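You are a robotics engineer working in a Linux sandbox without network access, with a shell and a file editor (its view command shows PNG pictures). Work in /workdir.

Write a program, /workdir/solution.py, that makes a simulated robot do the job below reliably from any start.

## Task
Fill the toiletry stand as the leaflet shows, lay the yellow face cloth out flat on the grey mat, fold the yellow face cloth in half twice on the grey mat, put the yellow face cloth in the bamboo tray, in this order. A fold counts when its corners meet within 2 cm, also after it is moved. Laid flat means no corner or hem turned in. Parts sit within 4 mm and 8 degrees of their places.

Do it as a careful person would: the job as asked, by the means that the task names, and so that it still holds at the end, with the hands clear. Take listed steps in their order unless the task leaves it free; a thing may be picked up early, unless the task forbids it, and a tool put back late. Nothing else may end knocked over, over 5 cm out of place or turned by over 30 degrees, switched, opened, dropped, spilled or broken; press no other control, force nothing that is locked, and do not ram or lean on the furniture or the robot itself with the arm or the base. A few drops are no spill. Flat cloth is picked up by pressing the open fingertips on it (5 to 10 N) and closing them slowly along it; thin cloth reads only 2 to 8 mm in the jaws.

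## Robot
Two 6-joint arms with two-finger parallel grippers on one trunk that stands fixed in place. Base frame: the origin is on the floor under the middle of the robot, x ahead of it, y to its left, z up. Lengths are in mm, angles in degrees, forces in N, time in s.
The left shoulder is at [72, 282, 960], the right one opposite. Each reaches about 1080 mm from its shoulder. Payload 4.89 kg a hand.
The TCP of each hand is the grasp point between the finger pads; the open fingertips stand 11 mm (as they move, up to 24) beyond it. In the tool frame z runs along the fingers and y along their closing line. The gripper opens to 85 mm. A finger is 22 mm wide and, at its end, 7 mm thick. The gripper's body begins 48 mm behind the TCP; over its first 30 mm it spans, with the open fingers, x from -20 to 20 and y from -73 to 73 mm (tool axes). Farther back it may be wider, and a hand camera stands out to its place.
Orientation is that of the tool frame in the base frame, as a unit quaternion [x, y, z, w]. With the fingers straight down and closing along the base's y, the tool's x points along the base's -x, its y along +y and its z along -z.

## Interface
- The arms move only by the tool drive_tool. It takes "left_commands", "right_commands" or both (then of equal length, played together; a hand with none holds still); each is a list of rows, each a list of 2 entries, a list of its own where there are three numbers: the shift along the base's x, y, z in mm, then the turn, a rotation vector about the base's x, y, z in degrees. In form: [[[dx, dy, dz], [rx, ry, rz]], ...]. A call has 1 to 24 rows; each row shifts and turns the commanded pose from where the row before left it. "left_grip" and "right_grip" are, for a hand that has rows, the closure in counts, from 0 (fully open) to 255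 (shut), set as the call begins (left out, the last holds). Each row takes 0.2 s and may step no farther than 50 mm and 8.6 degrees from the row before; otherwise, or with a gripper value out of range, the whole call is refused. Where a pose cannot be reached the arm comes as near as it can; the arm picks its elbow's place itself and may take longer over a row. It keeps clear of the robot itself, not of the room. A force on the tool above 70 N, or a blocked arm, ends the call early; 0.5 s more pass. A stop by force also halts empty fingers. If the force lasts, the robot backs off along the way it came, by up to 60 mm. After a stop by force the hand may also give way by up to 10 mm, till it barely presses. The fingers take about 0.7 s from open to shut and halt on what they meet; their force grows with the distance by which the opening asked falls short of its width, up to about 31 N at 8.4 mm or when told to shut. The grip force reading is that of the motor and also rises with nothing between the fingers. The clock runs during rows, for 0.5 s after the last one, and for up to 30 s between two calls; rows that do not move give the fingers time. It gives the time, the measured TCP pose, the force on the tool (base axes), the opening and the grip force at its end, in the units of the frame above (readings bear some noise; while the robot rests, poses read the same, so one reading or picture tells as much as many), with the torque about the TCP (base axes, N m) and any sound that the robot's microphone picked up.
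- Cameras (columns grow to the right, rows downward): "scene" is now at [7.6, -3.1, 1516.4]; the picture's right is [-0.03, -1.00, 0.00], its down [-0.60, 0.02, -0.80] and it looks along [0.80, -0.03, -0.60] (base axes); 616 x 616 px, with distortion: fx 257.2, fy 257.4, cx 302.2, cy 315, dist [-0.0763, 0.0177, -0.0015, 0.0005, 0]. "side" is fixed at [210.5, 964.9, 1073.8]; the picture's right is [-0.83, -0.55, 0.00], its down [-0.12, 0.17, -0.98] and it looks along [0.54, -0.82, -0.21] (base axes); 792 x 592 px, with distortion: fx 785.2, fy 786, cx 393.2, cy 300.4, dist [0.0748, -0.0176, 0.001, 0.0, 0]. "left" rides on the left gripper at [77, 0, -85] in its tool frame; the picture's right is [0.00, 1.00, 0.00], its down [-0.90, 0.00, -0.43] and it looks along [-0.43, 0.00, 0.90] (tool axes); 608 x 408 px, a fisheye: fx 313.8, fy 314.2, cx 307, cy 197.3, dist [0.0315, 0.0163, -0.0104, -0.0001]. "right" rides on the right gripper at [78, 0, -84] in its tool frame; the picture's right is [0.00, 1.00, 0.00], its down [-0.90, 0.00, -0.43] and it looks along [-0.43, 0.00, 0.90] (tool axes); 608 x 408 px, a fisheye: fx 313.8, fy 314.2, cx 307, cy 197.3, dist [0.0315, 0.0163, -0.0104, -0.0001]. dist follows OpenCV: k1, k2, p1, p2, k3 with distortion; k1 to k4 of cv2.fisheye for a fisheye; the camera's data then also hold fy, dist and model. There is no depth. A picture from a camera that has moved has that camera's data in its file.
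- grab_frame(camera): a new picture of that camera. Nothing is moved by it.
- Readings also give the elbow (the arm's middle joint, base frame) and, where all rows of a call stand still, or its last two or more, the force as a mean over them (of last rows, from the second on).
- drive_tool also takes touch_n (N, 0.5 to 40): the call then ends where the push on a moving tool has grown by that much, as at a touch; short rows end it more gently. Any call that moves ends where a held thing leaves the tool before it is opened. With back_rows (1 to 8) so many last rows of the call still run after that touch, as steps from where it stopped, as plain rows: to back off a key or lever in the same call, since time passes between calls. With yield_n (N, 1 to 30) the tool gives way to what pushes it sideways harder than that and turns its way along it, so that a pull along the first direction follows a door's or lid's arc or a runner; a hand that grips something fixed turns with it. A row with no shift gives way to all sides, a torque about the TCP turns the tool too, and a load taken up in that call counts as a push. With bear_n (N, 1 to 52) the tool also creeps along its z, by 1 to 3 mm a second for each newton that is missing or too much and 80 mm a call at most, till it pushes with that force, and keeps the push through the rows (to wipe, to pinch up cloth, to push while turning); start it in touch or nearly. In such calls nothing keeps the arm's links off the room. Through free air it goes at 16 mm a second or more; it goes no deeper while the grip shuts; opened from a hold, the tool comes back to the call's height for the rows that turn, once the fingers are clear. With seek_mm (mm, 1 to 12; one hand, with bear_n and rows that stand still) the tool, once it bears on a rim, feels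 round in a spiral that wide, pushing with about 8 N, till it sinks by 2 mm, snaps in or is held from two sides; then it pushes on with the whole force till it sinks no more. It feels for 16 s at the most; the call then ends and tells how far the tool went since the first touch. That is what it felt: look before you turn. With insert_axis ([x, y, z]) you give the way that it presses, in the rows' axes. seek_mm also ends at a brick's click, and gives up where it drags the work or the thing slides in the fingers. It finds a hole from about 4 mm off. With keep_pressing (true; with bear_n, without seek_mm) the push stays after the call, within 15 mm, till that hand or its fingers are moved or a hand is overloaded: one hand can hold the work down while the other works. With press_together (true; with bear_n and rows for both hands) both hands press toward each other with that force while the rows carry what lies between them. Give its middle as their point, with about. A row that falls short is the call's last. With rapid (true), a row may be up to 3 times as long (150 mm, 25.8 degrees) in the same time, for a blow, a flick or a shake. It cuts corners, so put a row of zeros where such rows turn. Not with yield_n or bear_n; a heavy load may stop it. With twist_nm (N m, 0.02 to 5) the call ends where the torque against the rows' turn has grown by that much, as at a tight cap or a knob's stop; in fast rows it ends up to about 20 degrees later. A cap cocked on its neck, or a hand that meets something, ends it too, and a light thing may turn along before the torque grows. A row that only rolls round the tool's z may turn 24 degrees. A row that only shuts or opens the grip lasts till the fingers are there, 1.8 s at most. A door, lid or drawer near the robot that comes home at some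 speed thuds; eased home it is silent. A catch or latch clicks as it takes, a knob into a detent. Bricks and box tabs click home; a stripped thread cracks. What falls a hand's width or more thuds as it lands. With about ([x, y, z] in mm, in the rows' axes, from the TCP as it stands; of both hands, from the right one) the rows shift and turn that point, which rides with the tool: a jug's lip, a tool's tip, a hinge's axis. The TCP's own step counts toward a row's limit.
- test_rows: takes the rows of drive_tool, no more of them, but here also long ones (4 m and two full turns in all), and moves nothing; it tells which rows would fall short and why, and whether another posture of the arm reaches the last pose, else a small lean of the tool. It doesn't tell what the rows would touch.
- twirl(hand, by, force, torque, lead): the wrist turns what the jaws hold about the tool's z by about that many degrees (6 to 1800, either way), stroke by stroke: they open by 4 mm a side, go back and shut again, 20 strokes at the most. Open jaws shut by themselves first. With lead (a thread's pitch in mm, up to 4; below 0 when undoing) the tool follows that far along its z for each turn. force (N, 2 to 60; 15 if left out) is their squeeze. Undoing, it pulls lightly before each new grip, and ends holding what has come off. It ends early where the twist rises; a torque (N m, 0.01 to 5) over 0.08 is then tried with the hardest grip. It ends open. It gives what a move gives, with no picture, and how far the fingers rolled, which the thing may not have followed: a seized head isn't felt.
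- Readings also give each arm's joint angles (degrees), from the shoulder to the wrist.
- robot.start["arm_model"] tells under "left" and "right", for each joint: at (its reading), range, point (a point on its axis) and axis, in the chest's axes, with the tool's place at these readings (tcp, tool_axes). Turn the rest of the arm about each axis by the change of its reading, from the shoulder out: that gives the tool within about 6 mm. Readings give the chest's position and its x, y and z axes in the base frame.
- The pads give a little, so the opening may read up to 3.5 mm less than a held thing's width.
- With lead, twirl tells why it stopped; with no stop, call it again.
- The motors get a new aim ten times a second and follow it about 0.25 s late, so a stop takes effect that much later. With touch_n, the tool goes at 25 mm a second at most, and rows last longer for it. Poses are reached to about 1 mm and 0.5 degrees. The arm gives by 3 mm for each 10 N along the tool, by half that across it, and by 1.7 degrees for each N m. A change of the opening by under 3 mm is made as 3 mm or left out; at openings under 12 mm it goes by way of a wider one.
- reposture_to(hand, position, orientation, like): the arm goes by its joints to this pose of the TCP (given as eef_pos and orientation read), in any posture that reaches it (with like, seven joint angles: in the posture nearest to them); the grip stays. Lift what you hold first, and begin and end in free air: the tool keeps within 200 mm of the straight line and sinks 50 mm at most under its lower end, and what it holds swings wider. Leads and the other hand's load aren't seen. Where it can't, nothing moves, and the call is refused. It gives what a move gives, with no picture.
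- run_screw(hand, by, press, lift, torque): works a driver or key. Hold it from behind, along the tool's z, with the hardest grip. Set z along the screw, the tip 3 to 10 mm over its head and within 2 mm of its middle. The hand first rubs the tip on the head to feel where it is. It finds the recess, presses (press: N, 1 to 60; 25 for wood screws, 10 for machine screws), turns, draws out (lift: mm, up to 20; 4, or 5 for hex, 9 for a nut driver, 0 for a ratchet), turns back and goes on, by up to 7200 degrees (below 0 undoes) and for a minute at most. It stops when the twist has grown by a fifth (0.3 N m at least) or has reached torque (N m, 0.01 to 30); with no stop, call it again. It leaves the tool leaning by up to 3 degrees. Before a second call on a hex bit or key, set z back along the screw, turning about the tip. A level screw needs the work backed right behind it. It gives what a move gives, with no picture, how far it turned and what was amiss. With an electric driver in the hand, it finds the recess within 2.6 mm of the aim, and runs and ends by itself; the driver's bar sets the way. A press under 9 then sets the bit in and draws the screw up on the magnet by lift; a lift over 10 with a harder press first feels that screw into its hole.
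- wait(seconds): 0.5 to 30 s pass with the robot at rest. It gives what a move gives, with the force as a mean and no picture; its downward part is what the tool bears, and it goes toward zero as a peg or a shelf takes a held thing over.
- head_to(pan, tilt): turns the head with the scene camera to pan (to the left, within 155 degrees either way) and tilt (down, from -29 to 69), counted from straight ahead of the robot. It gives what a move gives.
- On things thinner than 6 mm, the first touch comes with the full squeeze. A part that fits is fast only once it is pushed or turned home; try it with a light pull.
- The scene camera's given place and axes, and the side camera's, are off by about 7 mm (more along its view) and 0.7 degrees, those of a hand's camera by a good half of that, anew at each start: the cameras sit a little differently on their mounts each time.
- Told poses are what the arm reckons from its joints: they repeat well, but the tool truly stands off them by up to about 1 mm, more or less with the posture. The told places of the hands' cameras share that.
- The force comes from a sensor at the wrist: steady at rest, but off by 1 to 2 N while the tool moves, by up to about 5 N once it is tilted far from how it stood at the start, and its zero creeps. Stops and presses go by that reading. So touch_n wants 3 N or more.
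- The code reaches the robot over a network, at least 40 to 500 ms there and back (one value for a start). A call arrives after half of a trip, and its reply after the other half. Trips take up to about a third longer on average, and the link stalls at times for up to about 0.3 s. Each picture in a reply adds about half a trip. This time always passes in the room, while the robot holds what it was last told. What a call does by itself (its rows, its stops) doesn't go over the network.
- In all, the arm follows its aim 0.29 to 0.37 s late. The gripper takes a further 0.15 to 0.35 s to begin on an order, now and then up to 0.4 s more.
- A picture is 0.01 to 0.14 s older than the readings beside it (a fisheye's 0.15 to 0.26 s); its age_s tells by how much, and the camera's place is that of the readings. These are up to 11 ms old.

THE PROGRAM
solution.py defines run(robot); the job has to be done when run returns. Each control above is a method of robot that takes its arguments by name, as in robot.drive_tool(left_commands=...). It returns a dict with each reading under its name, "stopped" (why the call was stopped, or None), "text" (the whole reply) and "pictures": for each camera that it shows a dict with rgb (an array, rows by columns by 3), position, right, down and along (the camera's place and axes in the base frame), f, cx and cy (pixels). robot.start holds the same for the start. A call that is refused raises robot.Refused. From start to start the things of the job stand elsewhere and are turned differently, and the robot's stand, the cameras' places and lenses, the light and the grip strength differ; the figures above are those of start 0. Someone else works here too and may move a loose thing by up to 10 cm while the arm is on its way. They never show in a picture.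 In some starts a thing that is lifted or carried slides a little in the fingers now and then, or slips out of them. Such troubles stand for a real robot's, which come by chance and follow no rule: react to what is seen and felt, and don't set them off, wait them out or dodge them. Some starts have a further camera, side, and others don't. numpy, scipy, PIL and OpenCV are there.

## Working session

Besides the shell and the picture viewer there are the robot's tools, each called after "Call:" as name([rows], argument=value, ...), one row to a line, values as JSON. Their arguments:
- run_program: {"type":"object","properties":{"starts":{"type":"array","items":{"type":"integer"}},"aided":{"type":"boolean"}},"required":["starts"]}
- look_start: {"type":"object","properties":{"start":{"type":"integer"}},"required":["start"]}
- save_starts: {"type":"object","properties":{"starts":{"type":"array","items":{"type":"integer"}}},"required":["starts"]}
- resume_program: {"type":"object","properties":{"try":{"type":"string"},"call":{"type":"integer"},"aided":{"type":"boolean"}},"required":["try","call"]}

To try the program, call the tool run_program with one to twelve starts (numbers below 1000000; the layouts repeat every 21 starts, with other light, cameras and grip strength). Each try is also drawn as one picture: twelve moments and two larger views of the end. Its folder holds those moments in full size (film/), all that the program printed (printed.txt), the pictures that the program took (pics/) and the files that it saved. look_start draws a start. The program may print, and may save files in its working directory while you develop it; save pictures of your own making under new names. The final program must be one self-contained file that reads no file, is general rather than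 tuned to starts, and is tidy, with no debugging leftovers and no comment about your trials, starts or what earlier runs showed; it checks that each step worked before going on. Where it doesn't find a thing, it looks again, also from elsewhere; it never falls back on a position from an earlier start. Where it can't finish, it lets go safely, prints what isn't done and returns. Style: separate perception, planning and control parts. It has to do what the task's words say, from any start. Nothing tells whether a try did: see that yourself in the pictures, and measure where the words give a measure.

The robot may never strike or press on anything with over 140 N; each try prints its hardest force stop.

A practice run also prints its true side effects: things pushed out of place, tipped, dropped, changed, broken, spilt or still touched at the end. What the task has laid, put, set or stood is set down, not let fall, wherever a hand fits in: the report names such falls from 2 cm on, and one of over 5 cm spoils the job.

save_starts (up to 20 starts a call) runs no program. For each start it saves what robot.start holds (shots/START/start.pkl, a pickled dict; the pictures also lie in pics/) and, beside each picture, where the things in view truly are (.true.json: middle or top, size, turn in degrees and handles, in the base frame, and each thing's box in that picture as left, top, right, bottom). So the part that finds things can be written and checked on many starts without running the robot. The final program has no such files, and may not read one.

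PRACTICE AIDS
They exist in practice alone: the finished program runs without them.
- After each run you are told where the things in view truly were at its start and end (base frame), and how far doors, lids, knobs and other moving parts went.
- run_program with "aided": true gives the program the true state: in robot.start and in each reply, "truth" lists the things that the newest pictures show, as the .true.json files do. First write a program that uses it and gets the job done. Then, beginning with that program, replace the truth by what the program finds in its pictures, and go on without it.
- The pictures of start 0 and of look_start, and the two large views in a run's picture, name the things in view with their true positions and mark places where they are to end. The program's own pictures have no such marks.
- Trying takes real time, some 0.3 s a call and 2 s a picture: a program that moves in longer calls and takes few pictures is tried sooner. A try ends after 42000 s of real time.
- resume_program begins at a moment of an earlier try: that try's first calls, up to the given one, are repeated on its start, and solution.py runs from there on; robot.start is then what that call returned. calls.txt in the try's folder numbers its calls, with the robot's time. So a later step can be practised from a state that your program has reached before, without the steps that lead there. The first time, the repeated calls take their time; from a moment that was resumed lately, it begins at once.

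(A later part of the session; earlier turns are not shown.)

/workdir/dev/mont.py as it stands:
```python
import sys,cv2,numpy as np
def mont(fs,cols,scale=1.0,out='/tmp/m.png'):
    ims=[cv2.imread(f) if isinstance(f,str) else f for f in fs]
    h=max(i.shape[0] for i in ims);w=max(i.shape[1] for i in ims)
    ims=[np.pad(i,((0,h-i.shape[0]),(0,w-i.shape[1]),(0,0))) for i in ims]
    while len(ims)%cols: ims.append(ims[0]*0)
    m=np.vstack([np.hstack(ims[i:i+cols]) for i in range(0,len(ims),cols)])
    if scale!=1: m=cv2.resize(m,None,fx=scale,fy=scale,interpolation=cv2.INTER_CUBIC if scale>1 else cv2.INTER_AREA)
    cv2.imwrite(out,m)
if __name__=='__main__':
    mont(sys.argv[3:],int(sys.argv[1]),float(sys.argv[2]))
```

Call:
run_program(starts=[136,137,138,139,140,141,142,143,144,145,146,147])

```text
start 136: the program ran to its end; ended at 2468 s after 1006 calls; force stops 0; side effects: none; picture: runs/098_start136/film.png
truly, at the start (base frame, mm): toiletry stand middle [834.0, 301.0, 751.0], turned -88.0 degrees; footed soap dish middle [617.0, 399.0, 756.0], turned 17.0 degrees; shampoo bottle middle [825.0, 409.0, 782.0], turned 129.0 degrees; shower gel bottle middle [736.0, 623.0, 782.0], turned 5.0 degrees; lotion bottle middle [884.0, 529.0, 782.0], turned -26.0 degrees; tooth mug middle [942.0, 435.0, 777.0], turned -64.0 degrees; round guest soap middle [640.0, 488.0, 750.0], turned -126.0 degrees; yellow face cloth middle [1009.0, -288.0, 760.0], its own corners [[1074.0, -199.0, 743.0], [1060.0, -339.0, 743.0], [1027.0, -392.0, 743.0], [892.0, -208.0, 748.0]], 35% lying open; grey mat top [785.0, 50.0, 743.0], turned -90.0 degrees; bamboo tray top [715.0, -251.0, 746.0], turned -94.0 degrees; bamboo tray middle [715.0, -251.0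, 753.0], turned -94.0 degrees
truly, at the end (base frame, mm): toiletry stand middle [834.0, 301.0, 751.0], turned -88.0 degrees; footed soap dish middle [719.0, 297.0, 762.0], turned 8.0 degrees; shampoo bottle middle [785.0, 299.0, 788.0], turned 120.0 degrees; shower gel bottle middle [840.0, 301.0, 788.0], turned -21.0 degrees; lotion bottle middle [894.0, 303.0, 788.0], turned -42.0 degrees; tooth mug middle [955.0, 305.0, 783.0], turned -73.0 degrees; round guest soap middle [719.0, 297.0, 782.0], turned -145.0 degrees; yellow face cloth middle [715.0, -251.0, 761.0], its own corners [[639.0, -315.0, 761.0], [649.0, -320.0, 757.0], [646.0, -311.0, 749.0], [642.0, -310.0, 772.0]], 26% lying open; grey mat top [785.0, 50.0, 743.0], turned -90.0 degrees; bamboo tray top [715.0, -251.0, 746.0], turned -94.0 degrees
Done: the stand is filled, and the folded cloth lies in the tray.

start 137: the program ran to its end; ended at 1230 s after 518 calls; force stops 0; side effects: none; picture: runs/098_start137/film.png
truly, at the start (base frame, mm): toiletry stand middle [841.0, 236.0, 751.0], turned -91.0 degrees; footed soap dish middle [823.0, 554.0, 756.0], turned -127.0 degrees; shampoo bottle middle [978.0, 445.0, 782.0], turned 73.0 degrees; shower gel bottle middle [631.0, 358.0, 782.0], turned -128.0 degrees; lotion bottle middle [802.0, 311.0, 782.0], turned 77.0 degrees; tooth mug middle [793.0, 409.0, 777.0], turned -134.0 degrees; round guest soap middle [946.0, 362.0, 750.0], turned -151.0 degrees; yellow face cloth middle [983.0, -288.0, 760.0], its own corners [[1027.0, -190.0, 743.0], [1036.0, -332.0, 743.0], [1013.0, -389.0, 743.0], [862.0, -219.0, 747.0]], 34% lying open; grey mat top [785.0, 0.0, 743.0], turned -90.0 degrees; bamboo tray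 top [711.0, -346.0, 746.0], turned -99.0 degrees; bamboo tray middle [711.0, -346.0, 753.0], turned -99.0 degrees
truly, at the end (base frame, mm): toiletry stand middle [843.0, 235.0, 751.0], turned -91.0 degrees; footed soap dish middle [727.0, 237.0, 762.0], turned -152.0 degrees; shampoo bottle middle [794.0, 236.0, 788.0], turned 59.0 degrees; shower gel bottle middle [848.0, 234.0, 788.0], turned -135.0 degrees; lotion bottle middle [901.0, 234.0, 788.0], turned 133.0 degrees; tooth mug middle [965.0, 233.0, 783.0], turned -129.0 degrees; round guest soap middle [729.0, 236.0, 782.0], turned -162.0 degrees; yellow face cloth middle [708.0, -346.0, 758.0], its own corners [[631.0, -408.0, 759.0], [635.0, -398.0, 766.0], [632.0, -397.0, 749.0], [632.0, -409.0, 754.0]], 27% lying open; grey mat top [785.0, 0.0, 743.0], turned -90.0 degrees; bamboo tray top [711.0, -346.0, 746.0], turned -99.0 degrees; bamboo tray middle [711.0, -346.0, 753.0], turned -99.0 degrees
Done: the stand is filled, and the folded cloth lies in the tray.

start 138: the program ran to its end; ended at 1300 s after 534 calls; force stops 0; side effects: none; picture: runs/098_start138/film.png
truly, at the start (base frame, mm): toiletry stand middle [844.0, 271.0, 751.0], turned -87.0 degrees; footed soap dish middle [622.0, 362.0, 756.0], turned -157.0 degrees; shampoo bottle middle [849.0, 511.0, 782.0], turned -83.0 degrees; shower gel bottle middle [719.0, 388.0, 782.0], turned 169.0 degrees; lotion bottle middle [787.0, 391.0, 782.0], turned -61.0 degrees; tooth mug middle [667.0, 462.0, 777.0], turned 98.0 degrees; round guest soap middle [874.0, 375.0, 750.0], turned -109.0 degrees; yellow face cloth middle [1027.0, -274.0, 758.0], its own corners [[1089.0, -184.0, 743.0], [1075.0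, -328.0, 743.0], [1038.0, -378.0, 743.0], [910.0, -193.0, 748.0]], 36% lying open; grey mat top [785.0, 0.0, 743.0], turned -90.0 degrees; bamboo tray top [733.0, -352.0, 746.0], turned -93.0 degrees; bamboo tray middle [733.0, -352.0, 753.0], turned -93.0 degrees
truly, at the end (base frame, mm): toiletry stand middle [844.0, 271.0, 751.0], turned -87.0 degrees; footed soap dish middle [730.0, 265.0, 762.0], turned -165.0 degrees; shampoo bottle middle [796.0, 268.0, 788.0], turned -102.0 degrees; shower gel bottle middle [850.0, 272.0, 788.0], turned 161.0 degrees; lotion bottle middle [904.0, 275.0, 788.0], turned -69.0 degrees; tooth mug middle [966.0, 279.0, 783.0], turned 86.0 degrees; round guest soap middle [730.0, 265.0, 782.0], turned -118.0 degrees; yellow face cloth middle [727.0, -348.0, 760.0], its own corners [[664.0, -412.0, 749.0], [663.0, -419.0, 754.0], [657.0, -419.0, 759.0], [657.0, -407.0, 766.0]], 27% lying open; grey mat top [785.0, 0.0, 743.0], turned -90.0 degrees; bamboo tray top [733.0, -352.0, 746.0], turned -93.0 degrees; bamboo tray middle [733.0, -352.0, 753.0], turned -93.0 degrees
Done: the stand is filled, and the folded cloth lies in the tray.

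start 139: the program ran to its end; ended at 1566 s after 634 calls; force stops 0; side effects: none; picture: runs/098_start139/film.png
truly, at the start (base frame, mm): toiletry stand middle [792.0, 290.0, 751.0], turned -90.0 degrees; footed soap dish middle [688.0, 591.0, 756.0], turned 78.0 degrees; shampoo bottle middle [865.0, 470.0, 782.0], turned 87.0 degrees; shower gel bottle middle [760.0, 409.0, 782.0], turned 111.0 degrees; lotion bottle middle [802.0, 493.0, 782.0], turned -149.0 degrees; tooth mug middle [835.0, 572.0, 777.0], turned -87.0 degrees; round guest soap middle [947.0, 445.0, 750.0], turned 18.0 degrees; yellow face cloth middle [988.0, -304.0, 759.0], its own corners [[1043.0, -212.0, 743.0], [1039.0, -354.0, 743.0], [1006.0, -409.0, 743.0], [867.0, -231.0, 748.0]], 36% lying open; grey mat top [785.0, 50.0, 743.0], turned -90.0 degrees; bamboo tray top [715.0, -256.0, 746.0], turned -88.0 degrees; bamboo tray middle [715.0, -256.0, 753.0], turned -88.0 degrees
truly, at the end (base frame, mm): toiletry stand middle [792.0, 290.0, 751.0], turned -90.0 degrees; footed soap dish middle [678.0, 290.0, 762.0], turned 51.0 degrees; shampoo bottle middle [742.0, 289.0, 788.0], turned 71.0 degrees; shower gel bottle middle [796.0, 291.0, 788.0], turned 100.0 degrees; lotion bottle middle [851.0, 290.0, 788.0], turned -164.0 degrees; tooth mug middle [913.0, 290.0, 783.0], turned -106.0 degrees; round guest soap middle [677.0, 289.0, 782.0], turned 3.0 degrees; yellow face cloth middle [712.0, -259.0, 758.0], its own corners [[645.0, -329.0, 755.0], [643.0, -319.0, 750.0], [642.0, -318.0, 772.0], [642.0, -331.0, 760.0]], 27% lying open; grey mat top [785.0, 50.0, 743.0], turned -90.0 degrees; bamboo tray top [715.0, -257.0, 746.0], turned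 -88.0 degrees
Done: the stand is filled, and the folded cloth lies in the tray.

start 140: the program ran to its end; ended at 4100 s after 1685 calls; force stops 0; side effects: none; picture: runs/098_start140/film.png
truly, at the start (base frame, mm): toiletry stand middle [777.0, 168.0, 751.0], turned -86.0 degrees; footed soap dish middle [842.0, 299.0, 756.0], turned 88.0 degrees; shampoo bottle middle [748.0, 343.0, 782.0], turned -15.0 degrees; shower gel bottle middle [808.0, 414.0, 782.0], turned -46.0 degrees; lotion bottle middle [739.0, 440.0, 782.0], turned 87.0 degrees; tooth mug middle [679.0, 335.0, 777.0], turned 31.0 degrees; round guest soap middle [912.0, 290.0, 750.0], turned 84.0 degrees; yellow face cloth middle [1024.0, -377.0, 760.0], its own corners [[1073.0, -284.0, 743.0], [1077.0, -424.0, 743.0], [1047.0, -480.0, 743.0], [904.0, -307.0, 748.0]], 35% lying open; grey mat top [785.0, -100.0, 743.0], turned -90.0 degrees; bamboo tray top [713.0, -459.0, 746.0], turned -83.0 degrees; bamboo tray middle [713.0, -459.0, 753.0], turned -83.0 degrees
truly, at the end (base frame, mm): toiletry stand middle [777.0, 168.0, 751.0], turned -86.0 degrees; footed soap dish middle [662.0, 161.0, 762.0], turned 73.0 degrees; shampoo bottle middle [727.0, 164.0, 788.0], turned -30.0 degrees; shower gel bottle middle [782.0, 169.0, 788.0], turned -64.0 degrees; lotion bottle middle [836.0, 171.0, 788.0], turned 67.0 degrees; tooth mug middle [898.0, 175.0, 783.0], turned 23.0 degrees; round guest soap middle [662.0, 161.0, 782.0], turned 72.0 degrees; yellow face cloth middle [711.0, -457.0, 760.0], its own corners [[660.0, -540.0, 760.0], [651.0, -525.0, 766.0], [656.0, -533.0, 749.0], [653.0, -532.0, 756.0]], 26% lying open; grey mat top [785.0, -100.0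, 743.0], turned -90.0 degrees; bamboo tray top [713.0, -460.0, 746.0], turned -83.0 degrees; bamboo tray middle [713.0, -460.0, 753.0], turned -83.0 degrees
Done: the stand is filled, and the folded cloth lies in the tray.

start 141: the program ran to its end; ended at 2324 s after 833 calls; force stops 0; side effects: none; picture: runs/098_start141/film.png
truly, at the start (base frame, mm): toiletry stand middle [873.0, 244.0, 751.0], turned -90.0 degrees; footed soap dish middle [758.0, 502.0, 756.0], turned 142.0 degrees; shampoo bottle middle [910.0, 487.0, 782.0], turned 56.0 degrees; shower gel bottle middle [682.0, 381.0, 782.0], turned -19.0 degrees; lotion bottle middle [677.0, 554.0, 782.0], turned -95.0 degrees; tooth mug middle [906.0, 370.0, 777.0], turned 147.0 degrees; round guest soap middle [779.0, 353.0, 750.0], turned -93.0 degrees; yellow face cloth middle [1048.0, -373.0, 759.0], its own corners [[1128.0, -300.0, 743.0], [1085.0, -432.0, 743.0], [1044.0, -479.0, 743.0], [950.0, -271.0, 748.0]], 36% lying open; grey mat top [835.0, 0.0, 743.0], turned -90.0 degrees; bamboo tray top [767.0, -359.0, 746.0], turned -81.0 degrees
truly, at the end (base frame, mm): toiletry stand middle [873.0, 244.0, 751.0], turned -90.0 degrees; footed soap dish middle [758.0, 244.0, 762.0], turned 121.0 degrees; shampoo bottle middle [823.0, 243.0, 788.0], turned 37.0 degrees; shower gel bottle middle [878.0, 244.0, 788.0], turned -28.0 degrees; lotion bottle middle [932.0, 243.0, 788.0], turned -118.0 degrees; tooth mug middle [994.0, 243.0, 783.0], turned 140.0 degrees; round guest soap middle [759.0, 244.0, 782.0], turned -102.0 degrees; yellow face cloth middle [761.0, -358.0, 757.0], its own corners [[708.0, -429.0, 767.0], [709.0, -443.0, 761.0], [709.0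, -440.0, 754.0], [705.0, -431.0, 749.0]], 28% lying open; grey mat top [835.0, 0.0, 743.0], turned -90.0 degrees; bamboo tray top [767.0, -359.0, 746.0], turned -81.0 degrees
Done: the stand is filled, and the folded cloth lies in the tray.

start 142: the program ran to its end; ended at 980 s after 451 calls; force stops 0; side effects: none; picture: runs/098_start142/film.png
truly, at the start (base frame, mm): toiletry stand middle [829.0, 240.0, 751.0], turned -92.0 degrees; footed soap dish middle [664.0, 357.0, 756.0], turned -79.0 degrees; shampoo bottle middle [744.0, 400.0, 782.0], turned -69.0 degrees; shower gel bottle middle [671.0, 482.0, 782.0], turned -145.0 degrees; lotion bottle middle [748.0, 334.0, 782.0], turned -99.0 degrees; tooth mug middle [940.0, 330.0, 777.0], turned -12.0 degrees; round guest soap middle [846.0, 348.0, 750.0], turned 95.0 degrees; yellow face cloth middle [995.0, -306.0, 761.0], its own corners [[1086.0, -242.0, 743.0], [1024.0, -367.0, 743.0], [983.0, -409.0, 745.0], [909.0, -193.0, 748.0]], 36% lying open; grey mat top [785.0, 0.0, 743.0], turned -90.0 degrees; bamboo tray top [723.0, -348.0, 746.0], turned -99.0 degrees; bamboo tray middle [723.0, -348.0, 753.0], turned -99.0 degrees
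truly, at the end (base frame, mm): toiletry stand middle [829.0, 240.0, 751.0], turned -92.0 degrees; footed soap dish middle [713.0, 244.0, 762.0], turned -89.0 degrees; shampoo bottle middle [780.0, 242.0, 788.0], turned -82.0 degrees; shower gel bottle middle [834.0, 240.0, 788.0], turned -164.0 degrees; lotion bottle middle [888.0, 237.0, 788.0], turned -58.0 degrees; tooth mug middle [950.0, 235.0, 783.0], turned -71.0 degrees; round guest soap middle [714.0, 244.0, 782.0], turned 86.0 degrees; yellow face cloth middle [721.0, -345.0, 758.0], its own corners [[646.0, -396.0, 773.0], [645.0, -409.0, 760.0], [649.0, -406.0, 755.0], [644.0, -395.0, 750.0]], 27% lying open; grey mat top [785.0, 0.0, 743.0], turned -90.0 degrees; bamboo tray top [723.0, -348.0, 746.0], turned -99.0 degrees; bamboo tray middle [723.0, -348.0, 753.0], turned -99.0 degrees
Done: the stand is filled, and the folded cloth lies in the tray.

start 143: the program ran to its end; ended at 841 s after 383 calls; force stops 0; side effects: none; picture: runs/098_start143/film.png
truly, at the start (base frame, mm): toiletry stand middle [813.0, 345.0, 751.0], turned -86.0 degrees; footed soap dish middle [761.0, 461.0, 756.0], turned -29.0 degrees; shampoo bottle middle [964.0, 541.0, 782.0], turned 26.0 degrees; shower gel bottle middle [642.0, 513.0, 782.0], turned 42.0 degrees; lotion bottle middle [874.0, 561.0, 782.0], turned -125.0 degrees; tooth mug middle [944.0, 459.0, 777.0], turned 31.0 degrees; round guest soap middle [700.0, 587.0, 750.0], turned 26.0 degrees; yellow face cloth middle [995.0, -182.0, 759.0], its own corners [[1064.0, -95.0, 743.0], [1036.0, -237.0, 743.0], [998.0, -285.0, 743.0], [892.0, -87.0, 748.0]], 35% lying open; grey mat top [785.0, 100.0, 743.0], turned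 -90.0 degrees; bamboo tray top [729.0, -253.0, 746.0], turned -89.0 degrees; bamboo tray middle [729.0, -253.0, 753.0], turned -89.0 degrees
truly, at the end (base frame, mm): toiletry stand middle [813.0, 345.0, 751.0], turned -86.0 degrees; footed soap dish middle [698.0, 338.0, 762.0], turned -40.0 degrees; shampoo bottle middle [763.0, 342.0, 788.0], turned 12.0 degrees; shower gel bottle middle [817.0, 346.0, 788.0], turned 27.0 degrees; lotion bottle middle [872.0, 349.0, 788.0], turned -140.0 degrees; tooth mug middle [934.0, 353.0, 783.0], turned 9.0 degrees; round guest soap middle [698.0, 338.0, 782.0], turned 5.0 degrees; yellow face cloth middle [726.0, -251.0, 760.0], its own corners [[664.0, -328.0, 759.0], [663.0, -313.0, 767.0], [671.0, -319.0, 749.0], [664.0, -327.0, 753.0]], 26% lying open; grey mat top [785.0, 100.0, 743.0], turned -90.0 degrees; bamboo tray top [729.0, -253.0, 746.0], turned -89.0 degrees
Done: the stand is filled, and the folded cloth lies in the tray.

start 144: the program ran to its end; ended at 990 s after 405 calls; force stops 0; side effects: none; picture: runs/098_start144/film.png
truly, at the start (base frame, mm): toiletry stand middle [781.0, 240.0, 751.0], turned -92.0 degrees; footed soap dish middle [872.0, 550.0, 756.0], turned 164.0 degrees; shampoo bottle middle [742.0, 471.0, 782.0], turned -96.0 degrees; shower gel bottle middle [821.0, 321.0, 782.0], turned 25.0 degrees; lotion bottle middle [794.0, 411.0, 782.0], turned -176.0 degrees; tooth mug middle [906.0, 384.0, 777.0], turned 86.0 degrees; round guest soap middle [708.0, 346.0, 750.0], turned 131.0 degrees; yellow face cloth middle [977.0, -346.0, 758.0], its own corners [[1054.0, -269.0, 743.0], [1008.0, -408.0, 743.0], [958.0, -449.0, 743.0], [880.0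, -239.0, 748.0]], 36% lying open; grey mat top [785.0, 0.0, 743.0], turned -90.0 degrees; bamboo tray top [724.0, -328.0, 746.0], turned -94.0 degrees; bamboo tray middle [724.0, -328.0, 753.0], turned -94.0 degrees
truly, at the end (base frame, mm): toiletry stand middle [781.0, 240.0, 751.0], turned -92.0 degrees; footed soap dish middle [666.0, 244.0, 762.0], turned 143.0 degrees; shampoo bottle middle [732.0, 242.0, 788.0], turned -116.0 degrees; shower gel bottle middle [785.0, 238.0, 788.0], turned 48.0 degrees; lotion bottle middle [840.0, 236.0, 788.0], turned 172.0 degrees; tooth mug middle [903.0, 235.0, 783.0], turned 76.0 degrees; round guest soap middle [667.0, 244.0, 782.0], turned 120.0 degrees; yellow face cloth middle [721.0, -329.0, 760.0], its own corners [[650.0, -396.0, 759.0], [659.0, -400.0, 756.0], [661.0, -393.0, 749.0], [653.0, -390.0, 773.0]], 27% lying open; grey mat top [785.0, 0.0, 743.0], turned -90.0 degrees; bamboo tray top [724.0, -328.0, 746.0], turned -94.0 degrees; bamboo tray middle [724.0, -328.0, 753.0], turned -94.0 degrees
Done: the stand is filled, and the folded cloth lies in the tray.

start 145: the program ran to its end; ended at 765 s after 314 calls; force stops 0; side effects: none; picture: runs/098_start145/film.png
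truly, at the start (base frame, mm): toiletry stand middle [775.0, 260.0, 751.0], turned -89.0 degrees; footed soap dish middle [667.0, 360.0, 756.0], turned 22.0 degrees; shampoo bottle middle [966.0, 477.0, 782.0], turned -62.0 degrees; shower gel bottle middle [807.0, 360.0, 782.0], turned -14.0 degrees; lotion bottle middle [625.0, 465.0, 782.0], turned 27.0 degrees; tooth mug middle [1027.0, 393.0, 777.0], turned 39.0 degrees; round guest soap middle [815.0, 480.0, 750.0], turned 106.0 degrees; yellow face cloth middle [1031.0, -323.0, 758.0], its own corners [[1094.0, -231.0, 743.0], [1067.0, -380.0, 743.0], [1029.0, -425.0, 743.0], [923.0, -237.0, 748.0]], 34% lying open; grey mat top [785.0, 0.0, 743.0], turned -90.0 degrees; bamboo tray top [708.0, -342.0, 746.0], turned -82.0 degrees; bamboo tray middle [708.0, -342.0, 753.0], turned -82.0 degrees
truly, at the end (base frame, mm): toiletry stand middle [775.0, 260.0, 751.0], turned -89.0 degrees; footed soap dish middle [660.0, 258.0, 762.0], turned 13.0 degrees; shampoo bottle middle [726.0, 259.0, 788.0], turned -80.0 degrees; shower gel bottle middle [781.0, 260.0, 788.0], turned -22.0 degrees; lotion bottle middle [834.0, 260.0, 788.0], turned 10.0 degrees; tooth mug middle [896.0, 261.0, 783.0], turned 31.0 degrees; round guest soap middle [660.0, 258.0, 782.0], turned 87.0 degrees; yellow face cloth middle [708.0, -346.0, 759.0], its own corners [[647.0, -417.0, 770.0], [645.0, -416.0, 749.0], [649.0, -424.0, 756.0], [651.0, -421.0, 762.0]], 26% lying open; grey mat top [785.0, 0.0, 743.0], turned -90.0 degrees; bamboo tray top [708.0, -342.0, 746.0], turned -82.0 degrees; bamboo tray middle [708.0, -342.0, 753.0], turned -82.0 degrees
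Done: the stand is filled, and the folded cloth lies in the tray.

start 146: the program ran to its end; ended at 1585 s after 650 calls; force stops 0; side effects: none; picture: runs/098_start146/film.png
truly, at the start (base frame, mm): toiletry stand middle [804.0, 148.0, 751.0], turned -90.0 degrees; footed soap dish middle [974.0, 314.0, 756.0], turned -1.0 degrees; shampoo bottle middle [791.0, 328.0, 782.0], turned 156.0 degrees; shower gel bottle middle [907.0, 258.0, 782.0], turned -115.0 degrees; lotion bottle middle [847.0, 447.0, 782.0], turned -177.0 degrees; tooth mug middle [657.0, 257.0, 777.0], turned -37.0 degrees; round guest soap middle [671.0, 398.0, 750.0], turned 36.0 degrees; yellow face cloth middle [1030.0, -380.0, 758.0], its own corners [[1092.0, -291.0, 743.0], [1073.0, -434.0, 743.0], [1035.0, -485.0, 743.0], [912.0, -299.0, 748.0]], 34% lying open; grey mat top [785.0, -100.0, 743.0], turned -90.0 degrees; bamboo tray top [716.0, -412.0, 746.0], turned -97.0 degrees; bamboo tray middle [716.0, -412.0, 753.0], turned -97.0 degrees
truly, at the end (base frame, mm): toiletry stand middle [804.0, 148.0, 751.0], turned -90.0 degrees; footed soap dish middle [688.0, 150.0, 762.0], turned -17.0 degrees; shampoo bottle middle [754.0, 148.0, 788.0], turned 142.0 degrees; shower gel bottle middle [810.0, 148.0, 788.0], turned -125.0 degrees; lotion bottle middle [863.0, 148.0, 788.0], turned 162.0 degrees; tooth mug middle [926.0, 148.0, 783.0], turned -40.0 degrees; round guest soap middle [689.0, 148.0, 782.0], turned 15.0 degrees; yellow face cloth middle [712.0, -414.0, 758.0], its own corners [[634.0, -475.0, 754.0], [634.0, -464.0, 749.0], [643.0, -467.0, 771.0], [636.0, -482.0, 758.0]], 27% lying open; grey mat top [785.0, -100.0, 743.0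], turned -90.0 degrees; bamboo tray top [716.0, -414.0, 746.0], turned -96.0 degrees; bamboo tray middle [716.0, -414.0, 753.0], turned -96.0 degrees
Done: the stand is filled, and the folded cloth lies in the tray.

start 147: the program ran to its end; ended at 1478 s after 605 calls; force stops 0; side effects: none; picture: runs/098_start147/film.png
truly, at the start (base frame, mm): toiletry stand middle [830.0, 246.0, 751.0], turned -95.0 degrees; footed soap dish middle [700.0, 412.0, 756.0], turned -83.0 degrees; shampoo bottle middle [920.0, 478.0, 782.0], turned 65.0 degrees; shower gel bottle middle [847.0, 354.0, 782.0], turned -103.0 degrees; lotion bottle middle [626.0, 459.0, 782.0], turned -79.0 degrees; tooth mug middle [962.0, 366.0, 777.0], turned 63.0 degrees; round guest soap middle [826.0, 516.0, 750.0], turned 36.0 degrees; yellow face cloth middle [991.0, -355.0, 758.0], its own corners [[1059.0, -271.0, 743.0], [1026.0, -414.0, 743.0], [986.0, -458.0, 743.0], [886.0, -264.0, 748.0]], 35% lying open; grey mat top [785.0, 0.0, 743.0], turned -90.0 degrees; bamboo tray top [736.0, -317.0, 746.0], turned -89.0 degrees; bamboo tray middle [736.0, -317.0, 753.0], turned -89.0 degrees
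truly, at the end (base frame, mm): toiletry stand middle [830.0, 246.0, 751.0], turned -95.0 degrees; footed soap dish middle [715.0, 257.0, 762.0], turned -96.0 degrees; shampoo bottle middle [781.0, 250.0, 788.0], turned 61.0 degrees; shower gel bottle middle [835.0, 246.0, 788.0], turned -111.0 degrees; lotion bottle middle [890.0, 241.0, 788.0], turned -95.0 degrees; tooth mug middle [951.0, 235.0, 783.0], turned 55.0 degrees; round guest soap middle [716.0, 256.0, 782.0], turned 14.0 degrees; yellow face cloth middle [733.0, -319.0, 758.0], its own corners [[666.0, -390.0, 754.0], [662.0, -381.0, 750.0], [669.0, -382.0, 771.0], [667.0, -394.0, 759.0]], 28% lying open; grey mat top [785.0, 0.0, 743.0], turned -90.0 degrees; bamboo tray top [736.0, -317.0, 746.0], turned -89.0 degrees
Done: the stand is filled, and the folded cloth lies in the tray.
```

```bash
cd /workdir/dev; cp /workdir/solution.py final_098.py; cat ends.py; cat > e098.txt <<E
136 -94 639 -315 761 649 -320 757 646 -311 749 642 -310 772
137 -99 631 -408 759 635 -398 766 632 -397 749 632 -409 754
138 -93 664 -412 749 663 -419 754 657 -419 759 657 -407 766
139 -88 645 -329 755 643 -319 750 642 -318 772 642 -331 760
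140 -83 660 -540 760 651 -525 766 656 -533 749 653 -532 756
141 -81 708 -429 767 709 -443 761 709 -440 754 705 -431 749
142 -99 646 -396 773 645 -409 760 649 -406 755 644 -395 750
143 -89 664 -328 759 663 -313 767 671 -319 749 664 -327 753
144 -94 650 -396 759 659 -400 756 661 -393 749 653 -390 773
145 -82 647 -417 770 645 -416 749 649 -424 756 651 -421 762
146 -96 634 -475 754 634 -464 749 643 -467 771 636 -482 758
147 -89 666 -390 754 662 -381 750 669 -382 771 667 -394 759
E
python3 ends.py e098.txt
```

```text
"""ends.py file : lines of start, tray yaw, 12 numbers"""
import sys,numpy as np
M=[]
for l in open(sys.argv[1]):
    v=np.array(l.split(),float); c=v[2:].reshape(4,3); c=c[np.argsort(c[:,2])]; a=np.radians(v[1]+90)
    o=c[1:]-c[0]; o[:,:2]=o[:,:2]@np.array([[np.cos(a),-np.sin(a)],[np.sin(a),np.cos(a)]]); D=c[:,None]-c; M.append(o)
    print(int(v[0]),'xy %.1f 3d %.1f'%(np.linalg.norm(D[...,:2],axis=2).max(),np.linalg.norm(D,axis=2).max()),o.round().astype(int).tolist())
print('mean',np.mean(M,0).round(1).tolist(),'sd',np.std(M,0).round(1).tolist())
136 xy 12.2 3d 23.4 [[4, -9, 8], [-7, -4, 12], [-4, 1, 23]]
137 xy 12.0 3d 17.3 [[2, -12, 5], [1, -11, 10], [3, -1, 17]]
138 xy 13.4 3d 19.1 [[-1, -7, 5], [-7, -7, 10], [-7, 5, 17]]
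139 xy 13.0 3d 22.0 [[2, -10, 5], [-1, -12, 10], [-1, 1, 22]]
140 xy 17.5 3d 19.4 [[-3, 1, 7], [3, -7, 11], [-4, 9, 17]]
141 xy 14.0 3d 18.4 [[3, -10, 5], [2, -12, 12], [3, 2, 18]]
142 xy 14.0 3d 23.1 [[7, -10, 5], [3, -14, 10], [2, -1, 23]]
143 xy 15.0 3d 20.6 [[-7, -8, 4], [-7, -9, 10], [-8, 6, 18]]
144 xy 11.7 3d 25.5 [[-2, -7, 7], [-11, -4, 10], [-8, 2, 24]]
145 xy 8.9 3d 21.1 [[3, -8, 7], [5, -6, 13], [2, -1, 21]]
146 xy 18.1 3d 24.0 [[1, -11, 5], [4, -18, 9], [9, -2, 22]]
147 xy 13.9 3d 22.2 [[4, -9, 4], [5, -13, 9], [7, -1, 21]]
mean [[1.0, -8.3, 5.6], [-0.8, -9.8, 10.5], [-0.5, 1.6, 20.2]] sd [[3.5, 3.2, 1.3], [5.3, 4.0, 1.2], [5.6, 3.1, 2.6]]
```

View /workdir/runs/098_start144/film.png

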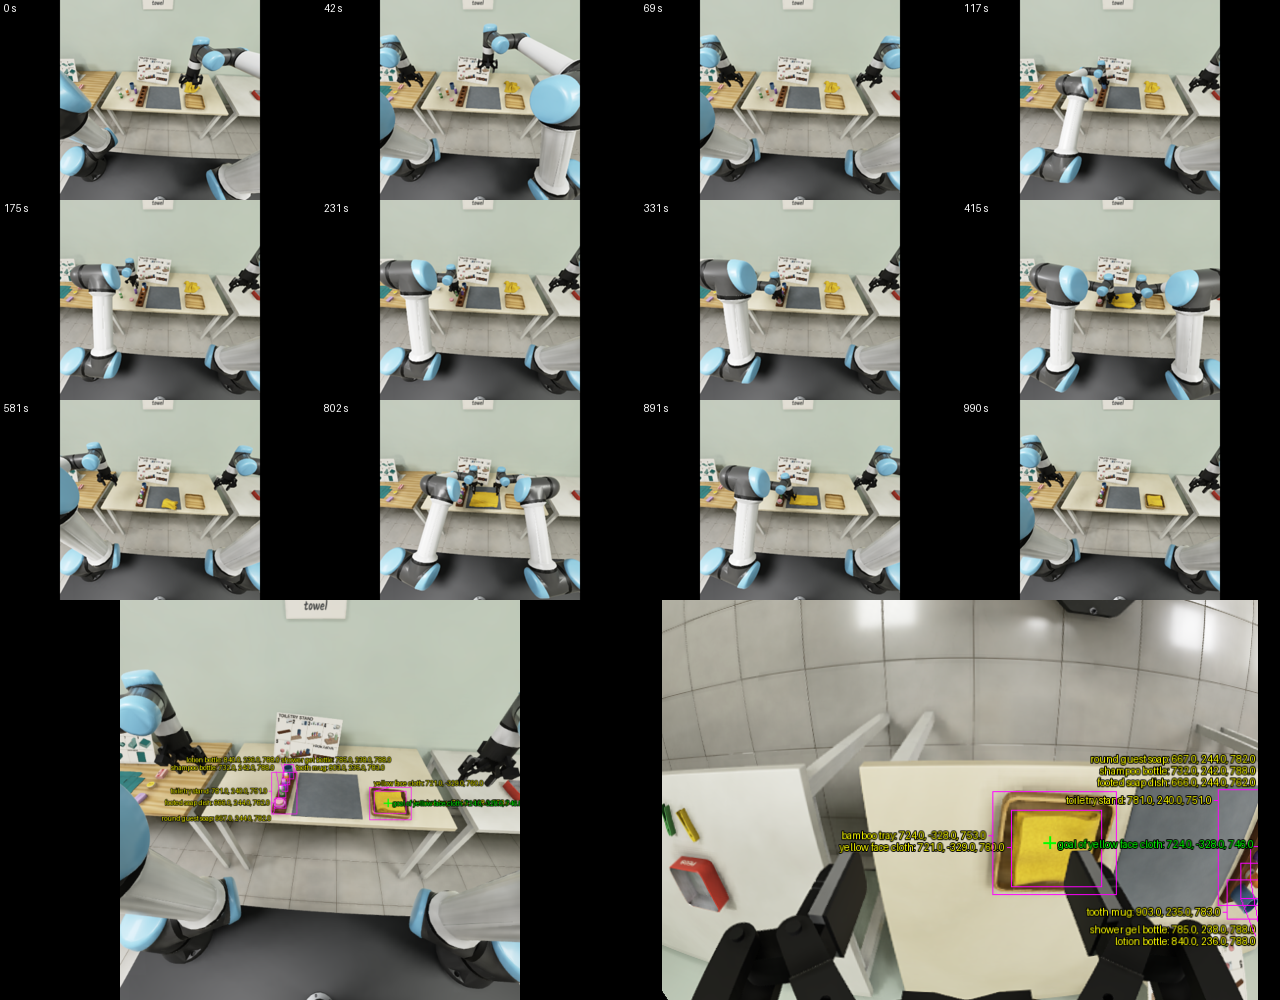

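```bash
cd /workdir/dev; cat tail_f.py; echo ------; cat extra.py; echo -----; cat queue.txt; echo ----; cat build.py; echo ----; cat sv.py; for r in 093 094 095 096 097; do echo == $r; cat ../runs/${r}_*/printed.txt | cut -c1-260 | head -12; done
```

```text
P=dict(run='089_start1015',share=.35,inset=19,opening=50,squeeze=0,goal=36,lean=9,side=1,tray=0,rel=30,tests='')
ORDER=None
def truth(): return np.array(spy.CUR.truth['yellow face cloth']['own_corners'])
def report(tag,yaw=0):
    c=truth()[ORDER]; d=c-c[0]; d[:,:2]=d[:,:2]@heading(yaw+np.array([0,90])).T; D=c[:,None]-c[None]
    print('R %-7s xy %2.0f 3d %2.0f'%(tag,norm(D[...,:2],axis=2).max(),norm(D,axis=2).max()),d[1:].round().astype(int).tolist(),'z0',int(c[0,2]),'top',int(spy.CUR.truth['yellow face cloth']['top_z']))
def side(j,c=None):
    c=truth()[:,:2].mean(0) if c is None else c
    for yaw,back,h,lean,off in ((0,125,35,58,25),(90,120,70,45,-35)):
        pose=Pose(at_height(c-back*heading(yaw)+off*heading(yaw+90),j.mat.z+h),yaw,lean*heading(yaw)); pose=pose.moved(pose.pos-pose.to_base(CAMERA_PLACE))
        j.view_from('right',pose)
def plan2(cloth,around):
    far_left, near_left, near_right, far_right = cloth.corners; s=P['share']
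    start, end = (1-s) * near_left + s * far_left, (1-s) * near_right + s * far_right
    way = unit(end - start); o=P['opening']
    pose = tips_at("left", start + P['inset'] * way, around.mat.z + 11, yaws_closing_along(way, 0)[0], P['lean'] * way)
    arc = P.get('arc',((0.16, 30, -6), (0.2, 70, 0), (0.5, 105, 10), (0.8, 80, 24), (0.95, 45, 30), (1, 21, 30)))
    return (Pinch({"left": pose}, o, tuple(np.linspace(o,16,4)[1:]), at_height(P.get('adv',7.3*(o-16)/34) * way, 0)),
            {"left": fold_way("left", pose, end - P['goal'] * way + left_of(way), around.mat.z, arc)})
def run(robot):
    global ORDER
    P.update(spy.variant())
    j=spy.resumed(globals(),robot,P['run']); a=j.arms; m=j.mat
    cloth=j.locate_cloth(2); c=truth(); R=np.argsort(c[:,1]); r,l=R[:2],R[2:]
    ORDER=np.r_[r[np.argsort(c[r,2])],l[np.argsort(-c[l,2])]]
    so=a.set_opening
    a.set_opening=lambda hands,opening,**k: so(hands,max(opening,P['squeeze']),**k)
    j.fold(cloth,plan2(cloth,j.around),P['rel']); a.set_opening=so
    cloth=j.locate_cloth(4); report('fold2')
    if P['side']: side(j)
    exec(open('/workdir/dev/extra.py').read(),globals()); extra(j,cloth)
    if P['tray']:
        cloth=j.locate_cloth(4); j.take_to_tray(cloth); report('tray',j.tray.yaw)
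------
def smooth(j,force=3,close=4,dx=20,inset=5,o=40,pull=6,yaw=None,z=None,see=1):
    a=j.arms; m=j.mat; z=z or m.z; yaw=yaw or 0
    top=truth()[ORDER][3]; way=heading(yaw+90)
    pose=tips_at('right',top[:2]+dx*heading(yaw)+(inset+o/2+3.5)*way,z+21,yaw)
    j.stand_aside(['left']); a.travel({'right':pose.up(40)},j.safe_height,o)
    a.go('right',pose.up(-4),step=4,touch_n=3); a.bear(['right'],force)
    ops=np.linspace(o,close,4)
    if close<o:
        for op in ops[1:]: a.go('right',a.pose('right').moved(at_height(way*(o-close)/6,0)),opening=op,settle=1,bear_n=force)
        report('closed',yaw)
        for op in ops[-2::-1]: a.go('right',a.pose('right').moved(at_height(-way*(o-close)/6,0)),opening=op,settle=1,bear_n=force)
        report('opened',yaw)
    if pull: a.go('right',a.pose('right').moved(at_height(-way*pull,0)),step=2,settle=1,bear_n=force); report('pulled',yaw)
    a.go('right',a.pose('right').up(50),step=10)
    report('done',yaw)
    if see: side(j)
def extra(j,cloth):
    for t in P['tests']: smooth(j,**t)
-----
----
"""build.py [final | tail.py] : concatenate the sources into solution.py"""
import sys,glob
src=''.join(open(f).read() for f in sorted(glob.glob('/workdir/dev/src/*.py')))
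open('/workdir/dev/sol.py','w').write(src)
arg=sys.argv[1] if len(sys.argv)>1 else None
if arg=='lib': sys.exit()
if arg!='final':
    if arg: src+='\n\n'+open(arg).read()
    src+="\n\nimport sys; sys.path.insert(0, '/workdir/dev')\nimport spy\nrun = spy.wrap(run, globals())\n"
open('/workdir/solution.py','w').write(src)
----
import sys,glob,pickle,cv2
from mont import mont
ims=[]
for r in sys.argv[1:]:
  for d in glob.glob('/workdir/runs/%03d_*'%int(r)):
    print(d[14:],''.join(l for l in open(d+'/log.txt') if l.startswith(('R ','VARIANT','Traceback')) or 'Error' in l).replace(', ',','),end='')
    for f in sorted(glob.glob(d+'/v*_side.pkl')):
        im=cv2.cvtColor(pickle.load(open(f,'rb'))['picture']['rgb'],cv2.COLOR_RGB2BGR)[130:290,100:500].copy(); cv2.putText(im,r+f[-14:-9],(3,14),0,.5,(0,0,255),1); ims.append(im)
if ims: mont(ims,2 if len(ims)<5 else 4,2 if len(ims)<5 else 1.2)
== 093
== 094
== 095
== 096
== 097
```

```bash
cd /workdir/runs; ls -d */ | tr -d / | awk -F_ '{a[$1]=a[$1]" "substr($2,6)} END{for(k in a) print k":"a[k]}' | sort | tail -32; for d in 098_*; do echo $d $(stat -c %y $d/film.png | cut -c12-19) $(wc -l < $d/calls.txt); done; cat ../dev/stages.py
```

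```text
060: 20
061: 20
062: 20
063: 20
064: 20
065: 20
066: 58
067: 58
068: 58
069: 58
070: 57 60 61 62 64 66 72 75 77 78 79 80
071: 84 86 88 89 90 91 92 94 95 97 98 99
072: 89
073: 100 101 102 103 104 105 106 107 108 109 110 111
074: 14 16 18 19 24 32 33 34 37 39 40 50
075: 51 59 63 65 67 68 69 70 71 73 74 76
076: 74
077: 74
078: 74
079: 14 200 201 202 203 204 23 47 63 68 74 76
080: 112 113 114 115 116 117 118 119 120 121 122 123
082: 1000 1001 1004 1005 1007 1008 1010 1012 1013 1015 1016 114
089: 1015 1028 1031 1045 1049 1055 1070 1073 1084 1098 1103 1133
090: 124 125 126 127 128 129 130 131 132 133 134 135
091: 124
092: 124
093: 1015
094: 1015
095: 1015
096: 1015
097: 1015
098: 136 137 138 139 140 141 142 143 144 145 146 147
098_start136 00:00:00 1006
098_start137 00:00:00 518
098_start138 00:00:00 534
098_start139 00:00:00 634
098_start140 00:00:00 1685
098_start141 00:00:00 833
098_start142 00:00:00 451
098_start143 00:00:00 383
098_start144 00:00:00 405
098_start145 00:00:00 314
098_start146 00:00:00 650
098_start147 00:00:00 605
"""stages.py run : true corner offsets (cloth frame) and perceived sizes after each stage"""
import sys,glob,numpy as np,re,ast
M={}
for r in sys.argv[1:]:
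  for d in sorted(glob.glob('/workdir/runs/%03d_*'%int(r))):
    L=open(d+'/log.txt').read().splitlines(); out=[]; c=None; last=None; order=None; stage='fold2'
    for i,l in enumerate(L):
        if l.startswith('      C'): c=np.array(eval(l[8:l.rindex(']')+1]))
        if '> plan_second_fold' in l: order=None; stage='fold2'
        if '> plan_push' in l or '> plan_slide' in l: stage='push'
        if '> plan_carry' in l: stage='tray'
        if '> find_cloth Cloth([' in l: last=(re.sub(r'\s+',' ',l[l.index('(')+1:l.index(' whole')]),c,np.array(ast.literal_eval(l[l.index('[['):l.rindex(']]')+2]),float))
        m=re.search(r'> (judge_folded|judge_flat) (\w+)',l)
        if m and last and (m[2]=='True' or m[1]=='judge_folded'):
            s,q,K=last; last=None
            if m[1]=='judge_flat': out.append(f'flat {s} z{(q[:,2]-746).tolist()}')
            elif np.ptp(q[:,:2],axis=0).max()>150:
                P=q[np.argsort(-q[:,1])]; o=[np.diff(p[np.argsort(p[:,2])],axis=0)[0].tolist() for p in (P[:2],P[2:])]; out.append(f'half {m[2][0]} {s} {o}'); M.setdefault('half',[]).append(o)
            else:
                if order is None: order=np.argsort(q[:,2])
                b=q[order].astype(float); D=q[:,None]-q[None]; K=np.roll(K,-np.linalg.norm(K-q[:,:2].mean(0),axis=1).argmin(),0); u=K[2]-K[0]; a=np.arctan2(u[1],u[0])-np.pi/4
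                o=b[1:]-b[0]; o[:,:2]=o[:,:2]@np.array([[np.cos(a),-np.sin(a)],[np.sin(a),np.cos(a)]]); xy=np.linalg.norm(D[...,:2],axis=2).max()
                out.append(f'{stage:5s} {m[2][0]} {s} {o.round().astype(int).tolist()} xy{xy:.0f}')
                if xy<35: M.setdefault(stage,[]).append(o)
    if out: print(d[14:]); print('\n'.join('  '+o.replace(', ',',') for o in out))
for k,v in M.items(): print(k,len(v),'mean',np.mean(v,0).round(1).tolist(),'sd',np.std(v,0).round(1).tolist())
```

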